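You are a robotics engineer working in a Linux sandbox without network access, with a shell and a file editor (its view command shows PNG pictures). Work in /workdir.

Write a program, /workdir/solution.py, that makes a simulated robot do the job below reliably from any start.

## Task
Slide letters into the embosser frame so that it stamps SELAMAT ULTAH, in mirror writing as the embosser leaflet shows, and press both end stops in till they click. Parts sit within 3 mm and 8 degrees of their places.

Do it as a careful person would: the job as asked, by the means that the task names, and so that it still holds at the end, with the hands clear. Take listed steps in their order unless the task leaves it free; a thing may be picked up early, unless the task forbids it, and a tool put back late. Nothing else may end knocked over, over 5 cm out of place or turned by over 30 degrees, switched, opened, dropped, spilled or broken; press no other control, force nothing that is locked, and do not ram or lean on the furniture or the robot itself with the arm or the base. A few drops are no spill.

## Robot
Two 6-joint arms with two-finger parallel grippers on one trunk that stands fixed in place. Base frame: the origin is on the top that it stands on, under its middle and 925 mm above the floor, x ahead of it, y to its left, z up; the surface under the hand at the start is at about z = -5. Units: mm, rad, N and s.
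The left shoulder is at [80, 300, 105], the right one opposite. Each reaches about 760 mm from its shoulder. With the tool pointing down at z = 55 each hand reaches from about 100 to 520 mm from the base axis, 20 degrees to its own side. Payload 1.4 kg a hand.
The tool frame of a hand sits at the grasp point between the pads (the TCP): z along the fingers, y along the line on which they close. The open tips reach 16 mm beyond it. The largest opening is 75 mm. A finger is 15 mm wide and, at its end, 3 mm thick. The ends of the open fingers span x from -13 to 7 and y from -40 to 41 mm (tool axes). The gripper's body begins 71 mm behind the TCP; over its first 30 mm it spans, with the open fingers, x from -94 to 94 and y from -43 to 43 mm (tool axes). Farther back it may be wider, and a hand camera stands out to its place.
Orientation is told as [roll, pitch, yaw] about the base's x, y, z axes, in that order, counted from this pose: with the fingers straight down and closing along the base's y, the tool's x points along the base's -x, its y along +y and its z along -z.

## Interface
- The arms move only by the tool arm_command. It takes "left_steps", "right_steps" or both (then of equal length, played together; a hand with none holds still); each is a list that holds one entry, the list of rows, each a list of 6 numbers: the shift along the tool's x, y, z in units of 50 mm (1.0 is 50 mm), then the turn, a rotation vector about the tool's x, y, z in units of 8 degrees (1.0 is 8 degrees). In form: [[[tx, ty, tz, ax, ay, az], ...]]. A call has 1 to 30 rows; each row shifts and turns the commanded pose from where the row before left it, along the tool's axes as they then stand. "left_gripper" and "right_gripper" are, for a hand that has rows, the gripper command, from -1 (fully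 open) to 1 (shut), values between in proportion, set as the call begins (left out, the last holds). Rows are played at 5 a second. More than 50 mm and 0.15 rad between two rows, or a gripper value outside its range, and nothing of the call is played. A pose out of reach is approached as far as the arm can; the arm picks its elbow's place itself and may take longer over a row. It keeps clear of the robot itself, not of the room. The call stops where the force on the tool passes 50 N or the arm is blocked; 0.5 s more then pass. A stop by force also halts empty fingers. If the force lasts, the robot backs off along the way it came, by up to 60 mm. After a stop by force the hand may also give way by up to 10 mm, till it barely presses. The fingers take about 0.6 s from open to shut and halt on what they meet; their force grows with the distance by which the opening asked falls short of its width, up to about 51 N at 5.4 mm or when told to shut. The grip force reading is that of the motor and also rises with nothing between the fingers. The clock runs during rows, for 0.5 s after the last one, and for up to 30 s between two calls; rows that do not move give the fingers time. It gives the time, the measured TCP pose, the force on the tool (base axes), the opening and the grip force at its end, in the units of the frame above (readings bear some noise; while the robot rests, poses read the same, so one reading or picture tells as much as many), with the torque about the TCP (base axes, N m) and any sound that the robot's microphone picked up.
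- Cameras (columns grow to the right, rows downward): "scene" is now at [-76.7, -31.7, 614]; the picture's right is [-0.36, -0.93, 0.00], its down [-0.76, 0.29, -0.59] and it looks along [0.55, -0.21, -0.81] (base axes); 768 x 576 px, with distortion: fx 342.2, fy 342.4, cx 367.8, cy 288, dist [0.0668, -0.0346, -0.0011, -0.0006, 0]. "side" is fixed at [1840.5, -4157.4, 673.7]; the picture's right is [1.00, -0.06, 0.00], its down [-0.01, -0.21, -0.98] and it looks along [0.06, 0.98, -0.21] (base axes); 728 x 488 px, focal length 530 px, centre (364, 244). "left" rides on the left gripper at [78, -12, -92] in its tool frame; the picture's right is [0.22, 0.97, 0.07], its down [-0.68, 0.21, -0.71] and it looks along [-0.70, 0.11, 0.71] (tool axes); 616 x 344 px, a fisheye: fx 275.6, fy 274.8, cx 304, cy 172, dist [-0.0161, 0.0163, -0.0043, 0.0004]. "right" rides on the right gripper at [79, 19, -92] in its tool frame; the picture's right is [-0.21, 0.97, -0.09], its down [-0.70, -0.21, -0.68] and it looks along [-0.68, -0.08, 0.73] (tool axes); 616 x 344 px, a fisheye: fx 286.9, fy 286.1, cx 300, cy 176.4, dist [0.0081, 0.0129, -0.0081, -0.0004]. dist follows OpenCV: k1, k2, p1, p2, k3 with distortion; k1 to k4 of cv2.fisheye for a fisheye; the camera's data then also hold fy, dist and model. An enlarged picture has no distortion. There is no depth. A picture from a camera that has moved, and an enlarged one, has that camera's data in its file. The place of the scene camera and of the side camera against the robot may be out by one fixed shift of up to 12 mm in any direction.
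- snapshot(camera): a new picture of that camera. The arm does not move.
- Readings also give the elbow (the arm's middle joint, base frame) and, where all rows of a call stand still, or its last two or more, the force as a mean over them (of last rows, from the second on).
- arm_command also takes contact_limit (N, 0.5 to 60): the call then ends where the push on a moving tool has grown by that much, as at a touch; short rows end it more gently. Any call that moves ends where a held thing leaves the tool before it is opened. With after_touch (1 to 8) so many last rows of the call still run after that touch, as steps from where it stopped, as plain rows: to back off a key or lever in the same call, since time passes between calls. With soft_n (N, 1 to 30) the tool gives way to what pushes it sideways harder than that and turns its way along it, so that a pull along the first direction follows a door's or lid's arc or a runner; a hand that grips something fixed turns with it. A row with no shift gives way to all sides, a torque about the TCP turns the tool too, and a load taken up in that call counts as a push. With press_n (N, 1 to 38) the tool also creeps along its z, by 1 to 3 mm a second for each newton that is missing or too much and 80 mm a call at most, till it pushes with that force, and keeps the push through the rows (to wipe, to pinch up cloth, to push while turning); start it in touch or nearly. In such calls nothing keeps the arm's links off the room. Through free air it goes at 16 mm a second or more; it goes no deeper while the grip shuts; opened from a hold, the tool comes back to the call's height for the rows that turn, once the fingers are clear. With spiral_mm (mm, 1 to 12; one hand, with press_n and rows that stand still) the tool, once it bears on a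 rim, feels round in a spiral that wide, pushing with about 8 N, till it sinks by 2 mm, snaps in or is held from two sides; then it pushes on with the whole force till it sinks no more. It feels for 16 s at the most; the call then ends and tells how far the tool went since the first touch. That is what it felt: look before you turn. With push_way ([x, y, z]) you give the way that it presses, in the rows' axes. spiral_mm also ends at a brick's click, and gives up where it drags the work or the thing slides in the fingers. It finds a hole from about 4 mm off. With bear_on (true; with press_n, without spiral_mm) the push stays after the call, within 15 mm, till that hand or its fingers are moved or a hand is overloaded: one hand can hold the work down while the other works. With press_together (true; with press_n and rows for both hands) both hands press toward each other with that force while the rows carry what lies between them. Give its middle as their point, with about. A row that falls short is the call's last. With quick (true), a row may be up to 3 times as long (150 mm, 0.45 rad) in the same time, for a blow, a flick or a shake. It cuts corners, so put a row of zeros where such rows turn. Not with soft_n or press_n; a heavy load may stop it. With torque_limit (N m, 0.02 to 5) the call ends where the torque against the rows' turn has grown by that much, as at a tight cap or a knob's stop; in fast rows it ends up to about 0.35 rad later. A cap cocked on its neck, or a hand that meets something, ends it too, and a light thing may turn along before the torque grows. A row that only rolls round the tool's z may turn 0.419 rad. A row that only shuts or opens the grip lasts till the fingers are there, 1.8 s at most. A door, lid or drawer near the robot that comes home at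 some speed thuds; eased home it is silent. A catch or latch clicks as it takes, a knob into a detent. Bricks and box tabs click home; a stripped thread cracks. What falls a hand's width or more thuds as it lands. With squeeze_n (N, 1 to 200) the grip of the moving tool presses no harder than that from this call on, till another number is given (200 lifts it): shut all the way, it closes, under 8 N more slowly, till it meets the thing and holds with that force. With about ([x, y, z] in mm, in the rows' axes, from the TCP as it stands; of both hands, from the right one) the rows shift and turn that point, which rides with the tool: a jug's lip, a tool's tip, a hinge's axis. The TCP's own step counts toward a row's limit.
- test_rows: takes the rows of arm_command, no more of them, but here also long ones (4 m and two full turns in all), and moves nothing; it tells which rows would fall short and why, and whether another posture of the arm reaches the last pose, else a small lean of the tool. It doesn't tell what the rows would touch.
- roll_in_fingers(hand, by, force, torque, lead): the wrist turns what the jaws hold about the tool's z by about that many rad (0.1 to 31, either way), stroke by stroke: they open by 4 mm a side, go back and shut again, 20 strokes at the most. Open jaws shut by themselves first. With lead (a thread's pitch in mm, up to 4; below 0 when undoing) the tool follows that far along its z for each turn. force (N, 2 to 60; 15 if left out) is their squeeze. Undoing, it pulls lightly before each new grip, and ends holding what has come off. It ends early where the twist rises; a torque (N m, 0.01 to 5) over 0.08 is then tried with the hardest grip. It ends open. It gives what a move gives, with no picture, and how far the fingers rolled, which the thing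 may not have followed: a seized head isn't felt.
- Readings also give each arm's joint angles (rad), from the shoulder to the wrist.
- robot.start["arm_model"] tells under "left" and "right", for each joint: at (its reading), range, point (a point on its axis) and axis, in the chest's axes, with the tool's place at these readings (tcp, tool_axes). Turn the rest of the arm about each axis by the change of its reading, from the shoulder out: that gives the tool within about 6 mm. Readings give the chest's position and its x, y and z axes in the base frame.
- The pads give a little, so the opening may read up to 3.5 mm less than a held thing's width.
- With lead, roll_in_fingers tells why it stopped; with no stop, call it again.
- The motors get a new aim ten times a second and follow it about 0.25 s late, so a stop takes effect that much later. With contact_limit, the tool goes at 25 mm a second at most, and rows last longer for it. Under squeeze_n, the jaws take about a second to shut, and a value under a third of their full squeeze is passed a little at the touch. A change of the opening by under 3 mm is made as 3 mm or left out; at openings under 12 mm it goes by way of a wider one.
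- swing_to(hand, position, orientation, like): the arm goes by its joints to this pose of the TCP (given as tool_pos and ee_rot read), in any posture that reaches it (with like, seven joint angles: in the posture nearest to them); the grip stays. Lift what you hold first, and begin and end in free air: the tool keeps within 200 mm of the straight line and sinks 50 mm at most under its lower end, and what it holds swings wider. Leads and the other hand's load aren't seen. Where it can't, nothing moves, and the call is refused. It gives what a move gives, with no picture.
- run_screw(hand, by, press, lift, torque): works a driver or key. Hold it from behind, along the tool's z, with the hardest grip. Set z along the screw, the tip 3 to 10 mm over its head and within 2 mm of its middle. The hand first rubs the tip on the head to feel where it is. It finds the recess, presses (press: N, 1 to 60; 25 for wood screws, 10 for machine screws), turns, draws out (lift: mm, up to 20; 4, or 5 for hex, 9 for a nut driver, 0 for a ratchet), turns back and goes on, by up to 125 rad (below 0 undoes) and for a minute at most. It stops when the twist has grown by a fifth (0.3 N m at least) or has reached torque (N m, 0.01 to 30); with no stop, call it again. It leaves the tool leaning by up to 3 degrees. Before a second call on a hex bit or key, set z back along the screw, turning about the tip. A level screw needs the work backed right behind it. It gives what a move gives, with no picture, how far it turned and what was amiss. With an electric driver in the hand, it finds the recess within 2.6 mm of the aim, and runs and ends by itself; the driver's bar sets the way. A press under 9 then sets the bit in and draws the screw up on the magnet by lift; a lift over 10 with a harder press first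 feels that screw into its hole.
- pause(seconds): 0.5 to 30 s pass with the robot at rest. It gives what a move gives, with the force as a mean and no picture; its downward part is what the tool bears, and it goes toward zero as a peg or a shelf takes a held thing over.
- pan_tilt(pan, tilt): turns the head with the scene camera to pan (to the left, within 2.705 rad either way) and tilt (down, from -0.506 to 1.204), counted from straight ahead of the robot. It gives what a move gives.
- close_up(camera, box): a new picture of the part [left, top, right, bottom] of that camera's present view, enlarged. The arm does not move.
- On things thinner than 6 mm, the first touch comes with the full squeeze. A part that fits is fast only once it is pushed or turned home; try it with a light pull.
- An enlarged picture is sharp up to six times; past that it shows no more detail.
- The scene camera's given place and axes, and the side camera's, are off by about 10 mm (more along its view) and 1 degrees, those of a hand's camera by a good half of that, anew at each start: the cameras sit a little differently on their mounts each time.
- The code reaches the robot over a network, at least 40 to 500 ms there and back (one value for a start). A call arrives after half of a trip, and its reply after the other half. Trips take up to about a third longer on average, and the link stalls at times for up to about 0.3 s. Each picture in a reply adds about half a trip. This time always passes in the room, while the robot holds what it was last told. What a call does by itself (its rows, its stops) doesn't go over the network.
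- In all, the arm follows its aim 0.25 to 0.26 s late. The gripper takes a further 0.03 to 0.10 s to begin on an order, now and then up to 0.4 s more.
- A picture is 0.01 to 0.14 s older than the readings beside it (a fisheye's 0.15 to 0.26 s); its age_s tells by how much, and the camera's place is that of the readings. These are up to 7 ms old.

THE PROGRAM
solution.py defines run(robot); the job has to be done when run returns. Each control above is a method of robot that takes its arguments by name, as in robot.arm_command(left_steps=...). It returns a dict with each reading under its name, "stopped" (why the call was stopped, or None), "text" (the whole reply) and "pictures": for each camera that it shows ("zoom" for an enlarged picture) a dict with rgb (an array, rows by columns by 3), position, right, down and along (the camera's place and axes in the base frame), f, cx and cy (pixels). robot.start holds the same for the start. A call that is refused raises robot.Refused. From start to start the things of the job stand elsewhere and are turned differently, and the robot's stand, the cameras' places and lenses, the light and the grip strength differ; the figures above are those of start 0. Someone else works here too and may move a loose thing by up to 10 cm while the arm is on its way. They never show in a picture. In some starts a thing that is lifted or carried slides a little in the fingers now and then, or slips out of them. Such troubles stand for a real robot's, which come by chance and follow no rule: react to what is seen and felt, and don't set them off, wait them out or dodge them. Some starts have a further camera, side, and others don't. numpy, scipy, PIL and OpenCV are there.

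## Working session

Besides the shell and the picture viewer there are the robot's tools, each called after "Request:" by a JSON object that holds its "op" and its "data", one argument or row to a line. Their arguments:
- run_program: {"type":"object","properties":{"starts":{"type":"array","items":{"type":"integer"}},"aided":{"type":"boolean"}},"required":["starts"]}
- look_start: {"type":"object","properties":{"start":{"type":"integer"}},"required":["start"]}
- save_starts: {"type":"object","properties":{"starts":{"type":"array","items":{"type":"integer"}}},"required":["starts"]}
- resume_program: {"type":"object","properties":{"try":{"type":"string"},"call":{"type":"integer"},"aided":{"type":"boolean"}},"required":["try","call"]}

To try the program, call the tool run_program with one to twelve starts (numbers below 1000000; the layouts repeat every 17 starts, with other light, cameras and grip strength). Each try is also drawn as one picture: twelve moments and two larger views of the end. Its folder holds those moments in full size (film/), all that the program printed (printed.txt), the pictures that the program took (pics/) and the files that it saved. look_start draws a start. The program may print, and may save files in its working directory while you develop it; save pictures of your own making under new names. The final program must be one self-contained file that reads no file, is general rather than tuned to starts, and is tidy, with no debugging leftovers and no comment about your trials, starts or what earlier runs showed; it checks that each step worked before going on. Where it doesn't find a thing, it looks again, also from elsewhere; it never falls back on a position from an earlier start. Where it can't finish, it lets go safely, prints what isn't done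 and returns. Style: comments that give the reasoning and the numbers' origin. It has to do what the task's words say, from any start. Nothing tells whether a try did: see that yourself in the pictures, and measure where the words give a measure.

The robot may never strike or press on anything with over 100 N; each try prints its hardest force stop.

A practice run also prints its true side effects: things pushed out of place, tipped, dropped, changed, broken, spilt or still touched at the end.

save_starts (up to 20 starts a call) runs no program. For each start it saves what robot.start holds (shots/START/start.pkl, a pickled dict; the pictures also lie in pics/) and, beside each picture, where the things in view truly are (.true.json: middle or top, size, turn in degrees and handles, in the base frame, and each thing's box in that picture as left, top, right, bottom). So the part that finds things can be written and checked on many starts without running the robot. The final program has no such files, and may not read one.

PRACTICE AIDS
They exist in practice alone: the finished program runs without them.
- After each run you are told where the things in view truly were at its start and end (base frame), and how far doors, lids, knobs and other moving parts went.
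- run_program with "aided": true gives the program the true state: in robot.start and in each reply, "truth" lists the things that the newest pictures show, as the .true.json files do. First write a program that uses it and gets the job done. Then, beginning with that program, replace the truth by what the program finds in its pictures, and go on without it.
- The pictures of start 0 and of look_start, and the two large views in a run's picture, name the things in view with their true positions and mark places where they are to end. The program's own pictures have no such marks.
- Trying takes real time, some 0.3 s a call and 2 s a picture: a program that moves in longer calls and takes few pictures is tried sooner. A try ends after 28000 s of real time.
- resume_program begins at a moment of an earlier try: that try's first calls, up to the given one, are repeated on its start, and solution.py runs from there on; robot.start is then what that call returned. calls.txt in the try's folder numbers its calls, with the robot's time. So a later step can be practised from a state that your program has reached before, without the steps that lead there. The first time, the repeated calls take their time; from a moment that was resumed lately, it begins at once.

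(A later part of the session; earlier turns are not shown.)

```bash
cd /workdir/dev && ls && wc -l src/*.py && cat src/p0_head.py src/p1_geometry.py src/p2_picture.py
```

```text
base0.py
build.py
ed.py
fit0.py
hooks.py
lg
lib.py
logs.py
m1.pkl
m4.pkl
mod0.py
mont.py
off.py
old
ov.py
rec.py
rp.py
show.py
src
t.py
t_cal.py
t_cal2.py
t_cal3.py
t_dz.py
t_fr.py
t_hand.py
t_id.py
t_k.py
t_plan.py
t_play.py
t_shape.py
t_spot.py
x_ins.py
x_play.py
x_rep.py
x_survey.py
   21 src/p0_head.py
  282 src/p1_geometry.py
  175 src/p2_picture.py
  241 src/p3_arm.py
  159 src/p4_board.py
  164 src/p5_parts.py
  264 src/p6_plan.py
  204 src/p7_job.py
  181 src/p8_set.py
 1691 total
"""Sets SELAMAT ULTAH in the embosser frame and presses both end stops in.

The leaflet says "drop in at the left, slide to the right": S E L A M A T and an end stop in
the far channel, then U L T A H and an end stop in the near one. The letters are mirrored, so
the first of a word ends at the right, and their heads point away from the robot.

The arms are read some degrees and up to a centimetre wrong, while a part has half a
millimetre of play in its pocket, and the scene camera may hang metres away. So all is done
with the hand cameras: they are calibrated on their own fingers and on the board, and every
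grasp and insertion is steered by what one picture shows of fingers, part and frame together.

Lengths are in mm and angles in rad. A pose is a 4 x 4 matrix, or a stack of them.
"""
import copy
import itertools
from collections import Counter, namedtuple

import cv2
import numpy as np
from scipy.spatial import ConvexHull
from scipy.spatial.transform import Rotation


# ---------------------------------------------------------------------------------------------
# Poses
# ---------------------------------------------------------------------------------------------

DEG = np.pi / 180
X, Y, Z = 0, 1, 2


def shift(x=0.0, y=0.0, z=0.0):
    offset = np.stack(np.broadcast_arrays(x, y, z), -1)
    pose = np.tile(np.eye(4), offset.shape[:-1] + (1, 1))
    pose[..., :3, 3] = offset
    return pose


def turn(axis, angle):
    pose = np.tile(np.eye(4), np.shape(angle) + (1, 1))
    i, j = (axis + 1) % 3, (axis + 2) % 3
    pose[..., i, i] = pose[..., j, j] = np.cos(angle)
    pose[..., j, i] = np.sin(angle)
    pose[..., i, j] = -np.sin(angle)
    return pose


def inv(pose):
    return np.linalg.inv(pose)


def place_of(pose):
    return pose[..., :3, 3]


def apply(pose, points):
    """Points (n x 3, or a single one) carried by a pose, or by each pose of a stack."""
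    points = np.asarray(points, float)
    turned = points @ np.swapaxes(pose[..., :3, :3], -1, -2)
    return turned + (pose[..., None, :3, 3] if pose.ndim > 2 and points.ndim > 1 else place_of(pose))


def from_step(step):
    """The pose for a step of six numbers: a shift, then a rotation vector."""
    pose = shift(*step[:3])
    pose[:3, :3] = Rotation.from_rotvec(step[3:]).as_matrix()
    return pose


def to_step(pose):
    return np.r_[place_of(pose), Rotation.from_matrix(pose[:3, :3]).as_rotvec()]


def yaw_of(pose):
    return np.arctan2(pose[..., Y, X], pose[..., X, X])


def length(vectors):
    return np.linalg.norm(vectors, axis=-1)


def unit(vectors):
    return vectors / np.maximum(length(vectors), 1e-9)[..., None]


def grid(*axes):
    """All combinations of the given values, as one flat array for each axis."""
    return [values.ravel() for values in np.meshgrid(*axes, indexing="ij")]


FINGERS_DOWN = turn(Y, np.pi)


# ---------------------------------------------------------------------------------------------
# Shapes
#
# The sizes are the set's nominal ones, measured in close-ups. A real set is larger or smaller
# by one factor across and another in height; both are measured when the job begins.
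# ---------------------------------------------------------------------------------------------

ROWS = ("SELAMAT", "ULTAH")     # far channel, near channel
STOP = "stop"
BLANK = "tile"                  # a tile whose letter hasn't been seen
SAME_HALF_TURNED = ("S", "H", STOP)

# A part's axes: x along the channel, y toward the letter's head, z up from the middle of its foot.
TILE_BODY = np.array([20.0, 19.0, 19.0])
TILE_FOOT = np.array([20.0, 26.0, 2.8])     # runs under the channel's lips
FOOT_CHAMFER = 1.7
LETTER_SIZE = np.array([11.3, 13.7])        # between the middles of the outer strokes
STROKE_RADIUS = 1.1
LETTER_TOP = 22.0
STOP_BODY = np.array([22.2, 25.8, 18.3])

# The strokes as they read unmirrored, in a unit square. F and K are spare tiles of the set,
# listed so that they aren't taken for an E or an A.
STROKES = {
    "S": [[(1, .85), (.75, 1), (.25, 1), (0, .82), (0, .65), (.25, .53), (.75, .47), (1, .35),
           (1, .18), (.75, 0), (.25, 0), (0, .15)]],
    "E": [[(1, 1), (0, 1), (0, 0), (1, 0)], [(0, .5), (.8, .5)]],
    "L": [[(0, 1), (0, 0), (1, 0)]],
    "A": [[(0, 0), (.5, 1), (1, 0)], [(.18, .35), (.82, .35)]],
    "M": [[(0, 0), (0, 1), (.5, .35), (1, 1), (1, 0)]],
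    "T": [[(0, 1), (1, 1)], [(.5, 1), (.5, 0)]],
    "U": [[(0, 1), (0, .2), (.25, 0), (.75, 0), (1, .2), (1, 1)]],
    "H": [[(0, 0), (0, 1)], [(1, 0), (1, 1)], [(0, .5), (1, .5)]],
    "F": [[(1, 1), (0, 1), (0, 0)], [(0, .5), (.8, .5)]],
    "K": [[(0, 0), (0, 1)], [(1, 1), (0, .45)], [(.3, .6), (1, 0)]],
}

# The frame's axes are those of the parts in it, from the middle of its underside.
FRAME_TOP = 20.0
CHANNEL_DEPTH = 7.0
ROW_Y = (23.0, -23.0)
ROW_START = (-80.75, -60.55)    # the pocket's left wall
ROW_END = (84.1, 64.1)          # the channel's closed end
POCKET = np.array([23.4, 27.0])
SLOT_WIDTH = 20.2               # between the lips
RAIL_HALF = np.array([92.0, 19.0])
FRAME_HALF = np.array([96.0, 46.0])
HOLDER_HALF = np.array([111.0, 61.0])       # round the blocks that hold the frame's corners
HOLDER_TOP = 8.0

# The board, in the frame's axes. A white line runs round it.
BOARD_Y = 30.0
BOARD_HALF = np.array([380.0, 165.0])
BORDER_HALF = np.array([366.0, 150.6])
BORDER_HEIGHT = 0.6
BOARD_THICKNESS = 13.0
LEAFLET_LEAN = 0.47             # it stands behind the board and recedes by this much for each mm of height

# Sections through a finger in tool axes: z, x of the back and front edge, y of the inner and
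# outer face counted from half the opening.
FINGER = ((16.0, -4.9, 6.7, -0.4, 2.3), (-11.9, -29.3, 7.7, 0.45, 6.7), (-55.0, -67.3, 8.6, 3.0, 24.0))
FINGERTIPS = np.array([0.0, 0.0, 16.0])
PAD_MIDDLE = np.array([-0.5, 0.0, 12.0])    # of the patch that holds a part

# Materials, numbered by how bright they are in a picture's red channel.
DARK, BACKGROUND, TEAL, WHITE = -1, 0, 0.25, 1


def prism(corners, low, high):
    return np.array([(x, y, z) for x, y in corners for z in (low, high)], float)


def rectangle(half_x, half_y):
    """Its corners, anticlockwise."""
    return np.array([(-half_x, -half_y), (half_x, -half_y), (half_x, half_y), (-half_x, half_y)])


def sample_lines(lines, spacing):
    """Points spread along straight lines, and the lines' direction at each."""
    points, directions = [], []
    for a, b in lines:
        count = max(1, int(length(b - a) / spacing))
        points += [a + (b - a) * (k + 0.5) / count for k in range(count)]
        directions += [unit(b - a)] * count
    return np.array(points), np.array(directions)


class Solid:
    """A union of convex pieces, each given as a material and its corners."""

    def __init__(self, pieces, spacing=1.2, creases=True):
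        self.pieces, self.creases, self.planes = pieces, creases, []
        self.corners = np.vstack([corners for _, corners in pieces])
        lines = []
        for _, corners in pieces:
            planes = ConvexHull(corners).equations
            planes = planes[np.unique(planes.round(4) + 0.0, axis=0, return_index=True)[1]]
            on_plane = np.abs(corners @ planes[:, :3].T + planes[:, 3]) < 1e-3
            # Lines under 1.6 mm only stand for the round ends of strokes.
            lines += [(corners[i], corners[j]) for i, j in itertools.combinations(range(len(corners)), 2)
                      if (on_plane[i] & on_plane[j]).sum() >= 2 and length(corners[i] - corners[j]) > 1.6]
            self.planes.append(planes)
        self.points, self.directions = sample_lines(lines, spacing)

    def above(self, height):
        """The same solid, with only those of its edges whose z is greater than this."""
        upper, kept = copy.copy(self), self.points[:, Z] > height
        upper.points, upper.directions = self.points[kept], self.directions[kept]
        return upper

    def among(self, things):
        """The same solid, partly hidden by the (solid, pose in this one's axes) pairs."""
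        whole = copy.copy(self)
        whole.pieces = self.pieces + [piece for solid, _ in things for piece in solid.pieces]
        whole.planes = self.planes + [planes @ inv(pose) for solid, pose in things for planes in solid.planes]
        return whole

    def _cast(self, eye, rays):
        """For each ray the distance, material and normal of what it meets first."""
        distance = np.full(len(rays), np.inf)
        material = np.full(len(rays), BACKGROUND, float)
        normal = np.zeros((len(rays), 3))
        for planes, (piece_material, _) in zip(self.planes, self.pieces):
            slope = rays @ planes[:, :3].T
            slope[np.abs(slope) < 1e-12] = 1e-12
            crossing = -(planes[:, :3] @ eye + planes[:, 3]) / slope
            entries = np.where(slope < 0, crossing, -np.inf)
            entry = entries.max(1)
            hit = (entry < np.where(slope > 0, crossing, np.inf).min(1)) & (entry > 0) & (entry < distance)
            distance[hit], material[hit] = entry[hit], piece_material
            normal[hit] = planes[entries.argmax(1)[hit], :3]
        return distance, material, normal

    def edges(self, eye):
        """The edge points seen from eye: place, direction, a way across, and whether that way is
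        the brighter side (1), the darker (-1) or may be either (0)."""
        rays = self.points - eye
        distance = length(rays)
        across = np.cross(unit(rays), self.directions)
        broadside = length(across) > 0.25
        across = unit(across)
        # A ray just to each side of a point tells whether it is hidden, and what the edge parts.
        (far_a, a, normal_a), (far_b, b, normal_b) = (
            self._cast(eye, unit(rays + side * across)) for side in (0.05, -0.05))
        crease = ((normal_a * normal_b).sum(1) < 0.5) & (a != DARK) & self.creases
        seen = (np.abs(np.minimum(far_a, far_b) - distance) < 0.4) & ((a != b) | crease) & broadside
        brighter = np.where(np.abs(a - b) > 1.5, np.sign(a - b), 0)
        return self.points[seen], self.directions[seen], across[seen], brighter[seen]


class Outline:
    """Level closed loops with the brighter side on their left."""

    def __init__(self, loops, spacing):
        lines = [line for loop in loops for line in zip(loop, np.roll(loop, -1, 0))]
        self.points, self.directions = sample_lines(lines, spacing)

    def edges(self, _eye):
        return self.points, self.directions, np.cross([0, 0, 1], self.directions), np.ones(len(self.points))


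def letter_lines(letter):
    return [(np.array(line) - 0.5) * LETTER_SIZE * [-1, 1] for line in STROKES.get(letter, [])]


def body_of(kind):
    return STOP_BODY if kind == STOP else TILE_BODY


def part_solid(kind, scale):
    body = body_of(kind)
    if kind == STOP:
        return Solid([(TEAL, prism(rectangle(*body[:2] / 2), 0, body[Z]) * scale)])
    half_x, half_y = TILE_FOOT[:2] / 2
    foot = np.vstack([rectangle(half_x, half_y - FOOT_CHAMFER), rectangle(half_x - FOOT_CHAMFER, half_y)])
    pieces = [(WHITE, prism(rectangle(*body[:2] / 2), TILE_FOOT[Z], body[Z])),
              (WHITE, prism(foot, 0, TILE_FOOT[Z]))]
    for line in letter_lines(kind):
        for a, b in zip(line, line[1:]):
            along = unit(b - a) * STROKE_RADIUS
            across = np.array([-along[1], along[0]])
            stroke = [end + out * beyond * along + side * across for end, out in ((a, -1), (b, 1))
                      for beyond, side in ((0, 1), (0, -1), (0.9, 0.5), (0.9, -0.5))]
            pieces.append((DARK, prism(stroke, body[Z], LETTER_TOP)))
    return Solid([(material, corners * scale) for material, corners in pieces])


def fingers_solid(gap):
    pieces = []
    for side in (-1, 1):
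        sections = [[(x, side * (gap / 2 + y), z) for x in (back, front) for y in (inner, outer)]
                    for z, back, front, inner, outer in FINGER]
        pieces += [(DARK, np.array(low + high)) for low, high in zip(sections, sections[1:])]
    return Solid(pieces, creases=False)


def frame_outline(scale):
    """The edges of the frame's bright top: round each rail, and round its pocket and slot."""
    loops = []
    for y, start, end in zip(ROW_Y, ROW_START, ROW_END):
        lips = start + POCKET[X]
        # The lips begin with a step of 1.4 mm and a lead-in of 2.9 mm.
        side = np.array([(start, POCKET[Y] / 2), (lips, POCKET[Y] / 2), (lips, POCKET[Y] / 2 - 1.4),
                         (lips + 2.9, SLOT_WIDTH / 2), (end, SLOT_WIDTH / 2)])
        loops += [loop + [0, y] for loop in (rectangle(*RAIL_HALF), np.vstack([side, side[::-1] * [1, -1]]))]
    return Outline([np.c_[loop, np.full(len(loop), FRAME_TOP)] * scale for loop in loops], 2.0)


def border_outline(scale):
    return Outline([np.c_[rectangle(*BORDER_HALF) + [0, BOARD_Y], np.full(4, BORDER_HEIGHT)] * scale], 4.0)


# ---------------------------------------------------------------------------------------------
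# Pictures, and fitting shapes to their edges
# ---------------------------------------------------------------------------------------------

class Picture:
    """An enlarged, and so undistorted, picture of a hand camera."""

    def __init__(self, data, arm):
        self.rgb = cv2.GaussianBlur(np.asarray(data["rgb"], np.float32), (0, 0), 0.7)
        # On a root scale, which keeps the contrast of mid-grey, edges in the hand's shadow count too.
        self.root = 2 * np.sqrt(128 * (self.rgb + 8))
        self.focal, self.centre = data["f"], np.array([data["cx"], data["cy"]])
        self.size = np.array(self.rgb.shape[1::-1])
        self.arm, self.joints, self.gap = arm, arm.joints, arm.gap
        self.correction = np.zeros(6)       # what the board shows of the camera's pose beyond the readings

    @property
    def tool(self):
        return self.arm.true_pose(self.joints) @ from_step(self.correction)

    @property
    def camera(self):
        return self.tool @ self.arm.mount

    def pixels(self, points):
        """Where points given in the camera's axes appear."""
        return points[..., :2] / np.maximum(points[..., 2:], 1.0) * self.focal + self.centre

    def rays(self, pixels):
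        return np.concatenate([(pixels - self.centre) / self.focal, np.ones_like(pixels[..., :1])], -1)

    def on_level(self, pixels, height):
        """Where the rays through these pixels meet a level plane."""
        camera = self.camera
        rays = self.rays(np.asarray(pixels, float)) @ camera[:3, :3].T
        return place_of(camera) + rays * (height - camera[Z, 3]) / np.minimum(rays[..., 2:], -1e-3)

    def inside(self, pixels, margin=2):
        return ((pixels >= margin) & (pixels < self.size - 1 - margin)).all(-1)

    def colours(self, points, hidden):
        """The colours at a table of points (base axes), and whether the picture shows each."""
        points = apply(inv(self.camera), points)
        pixels = self.pixels(points)
        return read(self.rgb, pixels), self.inside(pixels) & (points[..., Z] > 20) & (read(hidden, pixels) == 0)

    def cover(self, things, margin, only=None):
        """A mask of what the (solid, pose in the camera's axes) pairs hide, wider by margin pixels;
        if a material is given, only of their pieces of that."""
        mask = np.zeros(self.rgb.shape[:2], np.uint8)
        for solid, pose in things:
            for material, corners in solid.pieces:
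                points = apply(pose, corners)
                if points[:, Z].max() > 20 and only in (None, material):
                    hull = cv2.convexHull(self.pixels(points).round().astype(np.int32))
                    cv2.fillConvexPoly(mask, hull, 1)
                    cv2.polylines(mask, [hull], True, 1, 1 + 2 * int(margin))
        return mask

    def behind_hand(self):
        """A mask of the fingers, wider by 1 mm at their tips, and of the gripper's body."""
        tool = inv(self.arm.mount)
        mask = self.cover([(fingers_solid(self.gap), tool)], 1 + self.focal / 130)
        columns, rows = np.meshgrid(np.arange(self.size[0]), np.arange(self.size[1]))
        rays = self.rays(np.dstack([columns, rows]).astype(float)) @ tool[:3, :3]
        # From the camera, the body hides all that is more than 72 degrees off the tool's z.
        mask[-rays[..., X] > 3 * rays[..., Z]] = 1
        return mask


def read(image, pixels):
    """An image's values between its pixels."""
    pixels = np.atleast_2d(pixels).astype(np.float32)
    table = pixels if pixels.ndim == 3 else pixels[:, None]
    values = cv2.remap(image, table[..., 0], table[..., 1], cv2.INTER_LINEAR, borderMode=cv2.BORDER_REPLICATE)
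    return values if pixels.ndim == 3 else values[:, 0]


class Edges:
    """The edge points of a shape at a pose (in the camera's axes) that a picture should show."""

    def __init__(self, picture, shape, pose, hidden=None):
        points, directions, across, brighter = shape.edges(place_of(inv(pose)))
        pixels = picture.pixels(apply(pose, points))
        seen = picture.inside(pixels) & (apply(pose, points)[:, Z] > 20)
        if hidden is not None and seen.any():
            seen &= read(hidden, pixels) == 0
        self.picture, self.points, self.pixels, self.brighter = picture, points[seen], pixels[seen], brighter[seen]
        along, across = (picture.pixels(apply(pose, self.points + 0.1 * way[seen])) - self.pixels
                         for way in (directions, across))
        self.along = unit(along)
        self.normals = self.along[:, ::-1] * [-1, 1]
        self.normals *= np.sign((across * self.normals).sum(1))[:, None]
        self.found, self.weights = self.pixels, np.zeros(len(self.points))

    def search(self, reach, ridge=None):
        """Looks across each edge, up to reach pixels off, for the strongest step of colour or,
        with a ridge image, for its crest."""
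        if not len(self.points):
            return self
        step = float(np.clip(reach / 12, 0.5, 1.0))
        offsets = np.arange(-int(reach / step) - 2, int(reach / step) + 3) * step
        line = self.pixels[:, None] + offsets[:, None] * self.normals[:, None]
        image = self.picture.root if ridge is None else ridge
        values = np.mean([read(image, line + side * self.along[:, None]) for side in (-1.5, 0, 1.5)], 0)
        if ridge is None:
            slope = (values[:, 2:] - values[:, :-2]) / (2 * step)
            strength = length(slope) * (slope[..., 0] * self.brighter[:, None] >= 0)
        else:
            strength = values[:, 1:-1]
        before, here, after = strength[:, :-2], strength[:, 1:-1], strength[:, 2:]
        peaks = here * (here > before) * (here >= after)
        best = np.arange(len(peaks)), (peaks * np.exp(-(offsets[2:-2] / reach) ** 2)).argmax(1)
        between = 0.5 * (before - after) / np.minimum(before - 2 * here + after, -1e-6)
        offset = offsets[2:-2][best[1]] + step * np.clip(between[best], -0.5, 0.5)
        self.found = self.pixels + offset[:, None] * self.normals
        # Grain makes slopes of 1 or 2 grey levels a pixel; from 8 on an edge is sure.
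        self.weights = np.minimum(peaks[best] / 8, 1)
        return self

    def misses(self, pose):
        """How far across its edge each point was found from where this pose puts it, in pixels."""
        return ((self.found - self.picture.pixels(apply(pose, self.points))) * self.normals).sum(1)

    def slopes(self, pose_for, count):
        """How the points move across their edges with each of count numbers that set the pose."""
        now = self.misses(pose_for(np.zeros(count)))
        return np.stack([(now - self.misses(pose_for(1e-4 * way))) / 1e-4 for way in np.eye(count)], 1)

    def share(self, pose, within):
        """The share of the points that were found within so many pixels of where the pose puts
        them. A step of 16 grey levels counts half; grain and thin seams hardly count."""
        if len(self.points) < 20:
            return 0.0
        step = length(np.subtract(*(read(self.picture.root, self.found + side * self.normals) for side in (3, -3))))
        return np.mean((np.abs(self.misses(pose)) < within) * (self.weights > 0.25) * step ** 2 / (step ** 2 + 16 ** 2))


def robust(misses, width):
    """Weights that fade for points that have caught a wrong edge."""
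    return 1 / (1 + (misses / width) ** 2) ** 2


def fit(picture, shape, pose, hidden, doubt, reach, axes=None):
    """Moves a shape from a guessed pose (camera's axes) onto the picture's edges.

    doubt is how wrong the guess may be along and about the given axes, or else the shape's own.
    reach is how far off, in mm, its edges are looked for at first. Returns the pose and the share
    of the edge points that agree with it.
    """
    doubt = np.asarray(doubt, float)
    per_mm = picture.focal / max(pose[Z, 3], 60.0)
    axes = pose if axes is None else axes
    guess, total = inv(axes) @ pose, np.zeros(6)

    def pose_for(change):
        return axes @ from_step(total + change) @ guess

    last = max(1.5, 0.4 * per_mm)
    for width in np.r_[np.geomspace(max(reach * per_mm, last), last, 5), last]:
        edges = Edges(picture, shape, pose, hidden).search(width)
        if len(edges.points) < 20:
            return pose, 0.0
        misses, slopes = edges.misses(pose), edges.slopes(pose_for, 6)
        change = np.zeros(6)
        for narrowing in (1, 2, 3, 3):
            # Neighbouring points err together, so each counts as if it were off by the search's width.
            weights = edges.weights * robust(misses - slopes @ change, width / narrowing) * (2 / width) ** 2
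            change = np.linalg.solve(slopes.T @ (slopes * weights[:, None]) + np.diag(doubt ** -2),
                                     slopes.T @ (weights * misses) - total / doubt ** 2)
        pose = pose_for(change)
        total += change
    return pose, edges.share(pose, 0.6 * last)
```

```bash
cd /workdir/dev && cat src/p3_arm.py
```

```text
# ---------------------------------------------------------------------------------------------
# The arms
# ---------------------------------------------------------------------------------------------

# Link sizes from the robot's arm_model. Joints are counted here as: heading of the arm's plane,
# shoulder, elbow, wrist pitch, wrist swing out of that plane, roll; alike for both arms.
SHOULDER_OUT, SHOULDER_Z = 20.0, 105.0
UPPER_ARM, FOREARM, FOREARM_CRANK, WRIST_LINK = 264.0, 252.2, 0.2404, 74.1
WRIST_TO_TCP = np.array([44.0, 0.0, 166.2])
# Its ranges, less the 5 degrees that the robot keeps from their ends and 2 more for the
# friction allowance. The elbow also stays 0.25 rad short of straight.
JOINT_LOW = np.array([-1.9, -1.41, 0.49, -1.41, -1.41, -1.94])
JOINT_HIGH = np.array([1.9, 1.94, 2.93, 1.425, 1.41, 1.94])
# A link comes to rest about this far short of its command, from either side. Part of that is
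# play in the gears, which the motors' readings don't show. Both are measured with a hand camera.
DEAD_BAND = np.array([0.0075, 0.011, 0.008, 0.007, 0.009, 0.009])
PLAY = np.array([0.003, 0.0013, 0.0008, 0.0013, 0.0015, 0.0013])
# N mm for each rad by which a joint trails its command, from the force readings against that lag.
# Sideways, the fingertips thus give about 5 mm for each newton.
STIFFNESS = np.repeat([80e3, 10e3], 3)
FULL_GAP = 75.0
ROW_SHIFT, ROW_TURN, MAX_ROWS = 50.0, 8 * DEG, 30       # arm_command's units and limit


class Trouble(Exception):
    """A step didn't come out as it should."""


class Arm:
    """One arm with its gripper and camera. Poses are true ones, as far as they are calibrated."""

    def __init__(self, robot, name):
        self.robot, self.name = robot, name
        start = robot.start
        self.base = np.r_[start["arm_model"][name]["point"][0][:2], SHOULDER_Z]
        self.errors = np.zeros(12)      # of the six joints' zeros, the base's place, and three joints' sag
        self.dead_band, self.bias = DEAD_BAND.copy(), np.zeros(6)
        self.lens, self.board_colour = start["pictures"][name], None
        self.joints = self._reading(start)
        self._take(start)
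        camera = shift(*self.lens["position"])
        axes = np.array([self.lens[key] for key in ("right", "down", "along")]).T
        camera[:3, :3] = Rotation.from_matrix(axes).as_matrix()
        self.mount = inv(self.read_pose(self.joints)) @ camera
        self.command, self.command_known = self.joints, False

    def _reading(self, reply):
        pose = shift(*reply[self.name + "_tool_pos"])
        pose[:3, :3] = Rotation.from_euler("xyz", reply[self.name + "_ee_rot"]).as_matrix()
        return self.solve(pose @ FINGERS_DOWN)

    def _take(self, reply):
        reading = self._reading(reply)
        self.joints = np.clip(self.joints, reading - PLAY, reading + PLAY)
        self.gap, self.reply = reply[self.name + "_finger_gap"], reply

    # Kinematics

    def read_pose(self, joints):
        """The tool's pose as the robot reckons it."""
        heading, shoulder, elbow, pitch, swing, roll = np.moveaxis(joints, -1, 0)
        return (shift(*self.base) @ turn(Z, heading) @ shift(SHOULDER_OUT) @ turn(Y, shoulder)
                @ shift(z=UPPER_ARM) @ turn(Y, elbow - FOREARM_CRANK) @ shift(z=FOREARM)
                @ turn(Y, pitch + FOREARM_CRANK) @ shift(z=WRIST_LINK) @ turn(X, swing) @ turn(Z, roll)
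                @ shift(*WRIST_TO_TCP))

    def solve(self, pose):
        """The inverse of read_pose, with the elbow up. Out of reach, the elbow comes out straight."""
        x, y, z = np.moveaxis(apply(pose, -WRIST_TO_TCP) - self.base, -1, 0)
        heading = np.arctan2(y, x)
        axes = turn(Z, -heading) @ pose
        swing = -np.arcsin(np.clip(axes[..., Y, Z], -1, 1))
        lean = np.arctan2(axes[..., X, Z], axes[..., Z, Z]) % (2 * np.pi)
        out = np.hypot(x, y) - SHOULDER_OUT - WRIST_LINK * np.sin(lean)
        up = z - WRIST_LINK * np.cos(lean)
        bend = np.arccos(np.clip((out ** 2 + up ** 2 - UPPER_ARM ** 2 - FOREARM ** 2)
                                 / (2 * UPPER_ARM * FOREARM), -1, 1))
        shoulder = np.arctan2(out, up) - np.arctan2(FOREARM * np.sin(bend), UPPER_ARM + FOREARM * np.cos(bend))
        elbow = bend + FOREARM_CRANK
        roll = yaw_of(turn(X, -swing) @ turn(Y, -lean) @ axes)
        return np.stack([heading, shoulder, elbow, lean - shoulder - elbow, swing, roll], -1)

    def _bent(self, joints, errors):
        """How far the joints truly stand from their readings. Shoulder, elbow and wrist sag with
        the lever of what they carry, here in metres."""
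        _, shoulder, elbow, pitch, _, _ = np.moveaxis(joints, -1, 0)
        hand = 0.13 * np.sin(shoulder + elbow + pitch)
        forearm = FOREARM / 1000 * (np.sin(shoulder + elbow - FOREARM_CRANK) - 1)
        upper_arm = UPPER_ARM / 1000 * np.sin(shoulder)
        bent = np.zeros_like(joints) + errors[:6]
        bent[..., 1:4] += errors[9:] * np.stack([upper_arm + forearm + hand, forearm + hand, hand], -1)
        return bent

    def true_pose(self, joints, errors=None):
        errors = self.errors if errors is None else errors
        return shift(*errors[6:9]) @ self.read_pose(joints + self._bent(joints, errors))

    def joints_for(self, pose):
        true = self.solve(shift(*-self.errors[6:9]) @ pose)
        joints = true - self._bent(true - self._bent(true, self.errors), self.errors)
        joints[..., 2] = np.where(true[..., 2] < JOINT_LOW[2], np.minimum(true, joints)[..., 2], joints[..., 2])
        return joints

    def leeway(self, pose):
        """How far the joint nearest to its end is from it at this pose; below 0 it is out of reach."""
        joints = self.joints_for(pose)
        return np.minimum(joints - JOINT_LOW, JOINT_HIGH - joints).min(-1)

    @property
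    def tool(self):
        return self.true_pose(self.joints)

    def pressing(self, pose, force):
        """The pose to aim at for the fingertips to stay at this one and push with a force (N, base axes)."""
        joints = self.joints_for(pose)
        tips = apply(self.true_pose(joints + 1e-4 * np.eye(7, 6)), FINGERTIPS)
        return self.true_pose(joints + (tips[:6] - tips[6]) / 1e-4 @ force / STIFFNESS)

    # Motion

    def _play(self, commands, **options):
        """Commands these joint values, one a row. Raises Trouble if the robot doesn't follow."""
        poses = self.read_pose(np.array([self.command, *commands]))
        units = np.repeat([ROW_SHIFT, ROW_TURN], 3)
        rows = []
        for before, after in zip(poses, poses[1:]):
            for left in range(int(length((to_step(inv(before) @ after) / units).reshape(2, 3)).max()) + 1, 0, -1):
                step = to_step(inv(before) @ after) / left
                rows.append((step / units).tolist())
                before = before @ from_step(step)
        for first in range(0, len(rows), MAX_ROWS):
            self._take(self.robot.arm_command(**{self.name + "_steps": [rows[first:first + MAX_ROWS]]}, **options))
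            if self.reply["stopped"] or "out of reach" in self.reply["text"]:
                self.command, self.command_known = self.joints, False
                raise Trouble(f"the {self.name} arm stopped: {self.reply['stopped'] or 'out of reach'}")
        self.command = commands[-1]

    def follow(self, path, rest=1, free=True, **options):
        """Takes the joints through a path, each commanded ahead by its dead band so that it
        arrives. Rows of rest let it settle, as a picture is up to 0.26 s old. How a move through
        free air ends is used to aim the next one better."""
        ahead = np.clip(np.diff([self.joints, *path], axis=0) / 0.001, -1, 1)
        commands = list(np.array(path) + ahead * self.dead_band + self.bias)
        # The play is taken up from the side on which each joint was last.
        for joints in path:
            self.joints = np.where(np.abs(joints - path[-1]) > 0.01, joints, self.joints)
        self._play(commands + commands[-1:] * rest, **options)
        if free:
            short = np.clip(path[-1] - self.joints, -0.008, 0.008)
            self.bias = np.clip(self.bias + 0.25 * short, -0.03, 0.03)
            self.dead_band = np.clip(self.dead_band + 0.08 * short * ahead[-1], 0.3 * DEAD_BAND, 2.5 * DEAD_BAND)

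    def move(self, *poses, speed=100.0, **options):
        """Moves the tool in straight lines through these poses, at speed mm/s."""
        path = []
        for before, after in zip((self.tool, *poses), poses):
            step = to_step(inv(before) @ after)
            count = int(max(length(step[:3]), 100 * length(step[3:])) / (speed / 5)) + 1
            path += [self.joints_for(before @ from_step(step * (k + 1) / count)) for k in range(count)]
        self.follow(list(np.clip(path, JOINT_LOW, JOINT_HIGH)), **options)

    def settle(self, pose, across, height):
        """Moves to a pose, and again until the fingertips are within these tolerances (mm) of it:
        the joints stick and slip, so that each move ends a millimetre or two off."""
        for _ in range(8):
            self.move(pose)
            off = apply(self.tool, FINGERTIPS) - apply(pose, FINGERTIPS)
            if length(off[:2]) < across and abs(off[Z]) < height:
                return
        if length(off) > 5:
            raise Trouble(f"the {self.name} hand stays {length(off):.0f} mm off its aim")

    def find_command(self):
        """Rows count from the commanded pose, which no reading tells at the start or after a stop.
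        A swing to where the tool already is sets it."""
        if not self.command_known:
            self.command, self.command_known, self.bias = self.joints, True, np.zeros(6)
            self._take(self.robot.swing_to(
                hand=self.name, position=self.reply[self.name + "_tool_pos"],
                orientation=self.reply[self.name + "_ee_rot"], like=self.reply[self.name + "_joint angles"]))

    def set_gap(self, gap):
        if abs(gap - self.gap) > 3:
            self._play([self.command], **{self.name + "_gripper": float(np.clip(1 - 2 * gap / FULL_GAP, -1, 1))})

    def let_go(self, gap):
        """Opens the fingers. They halt on what they touch, so they are raised a little until they are free."""
        for _ in range(5):
            self.set_gap(gap)
            if self.gap >= gap - 3:
                return
            self.rise(2.0)
        raise Trouble(f"the {self.name} fingers don't open")

    def rise(self, by):
        self.move(shift(z=by) @ self.tool, speed=60, free=False)

    def heard_click(self):
        return any(sound in line for line in self.reply["text"].splitlines() if line.startswith("heard")
                   for sound in ("snap", "click"))

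    @property
    def holding(self):
        return self.gap > 8 and self.reply[self.name + "_grasp_force"] > 10

    # The camera

    def look(self, point, spread):
        """A picture of about spread rad to each side of a point given in tool axes."""
        ray = unit(apply(inv(self.mount), point))
        middle = unit(ray[:2]) * np.arccos(ray[Z]) * self.lens["f"] + [self.lens["cx"], self.lens["cy"]]
        size = np.array(self.lens["rgb"].shape[1::-1])
        # The enlargement is square whatever the box, so a low box will do, also at the view's rim.
        half = np.array([spread * self.lens["f"], 8])
        middle = np.clip(middle, half, size - half)
        reply = self.robot.close_up(camera=self.name, box=np.r_[middle - half, middle + half].round(1).tolist())
        return Picture(reply["pictures"]["zoom"], self)

    def look_at(self, point, width):
        """A picture about width mm across, of a point given in base axes."""
        distance = length(point - place_of(self.tool @ self.mount))
        return self.look(apply(inv(self.tool), point), np.arctan(width / 2 / distance))

    def look_around(self):
        """A wide picture of what lies under the camera and the fingers."""
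        return self.look(place_of(self.mount) + [-25, 0, 100], 0.72)

    def calibrate_mount(self):
        """The camera sits up to a centimetre from its given place; its view of the fingers tells where."""
        picture = self.look([0, 0, -10], 0.6)
        # Toward their roots the fingers differ from the model.
        fingers, given = fingers_solid(self.gap).above(-48), inv(self.mount)
        doubt = [8, 8, 8, 0.004, 0.004, 0.004]
        tries = [fit(picture, fingers, shift(x, y) @ given, None, doubt, 6.0)
                 for x, y in itertools.product((-6, 0, 6), repeat=2)]
        pose, share = max(tries, key=lambda found: found[1])
        if share > 0.5:
            self.mount = inv(pose)
        return share > 0.5
```

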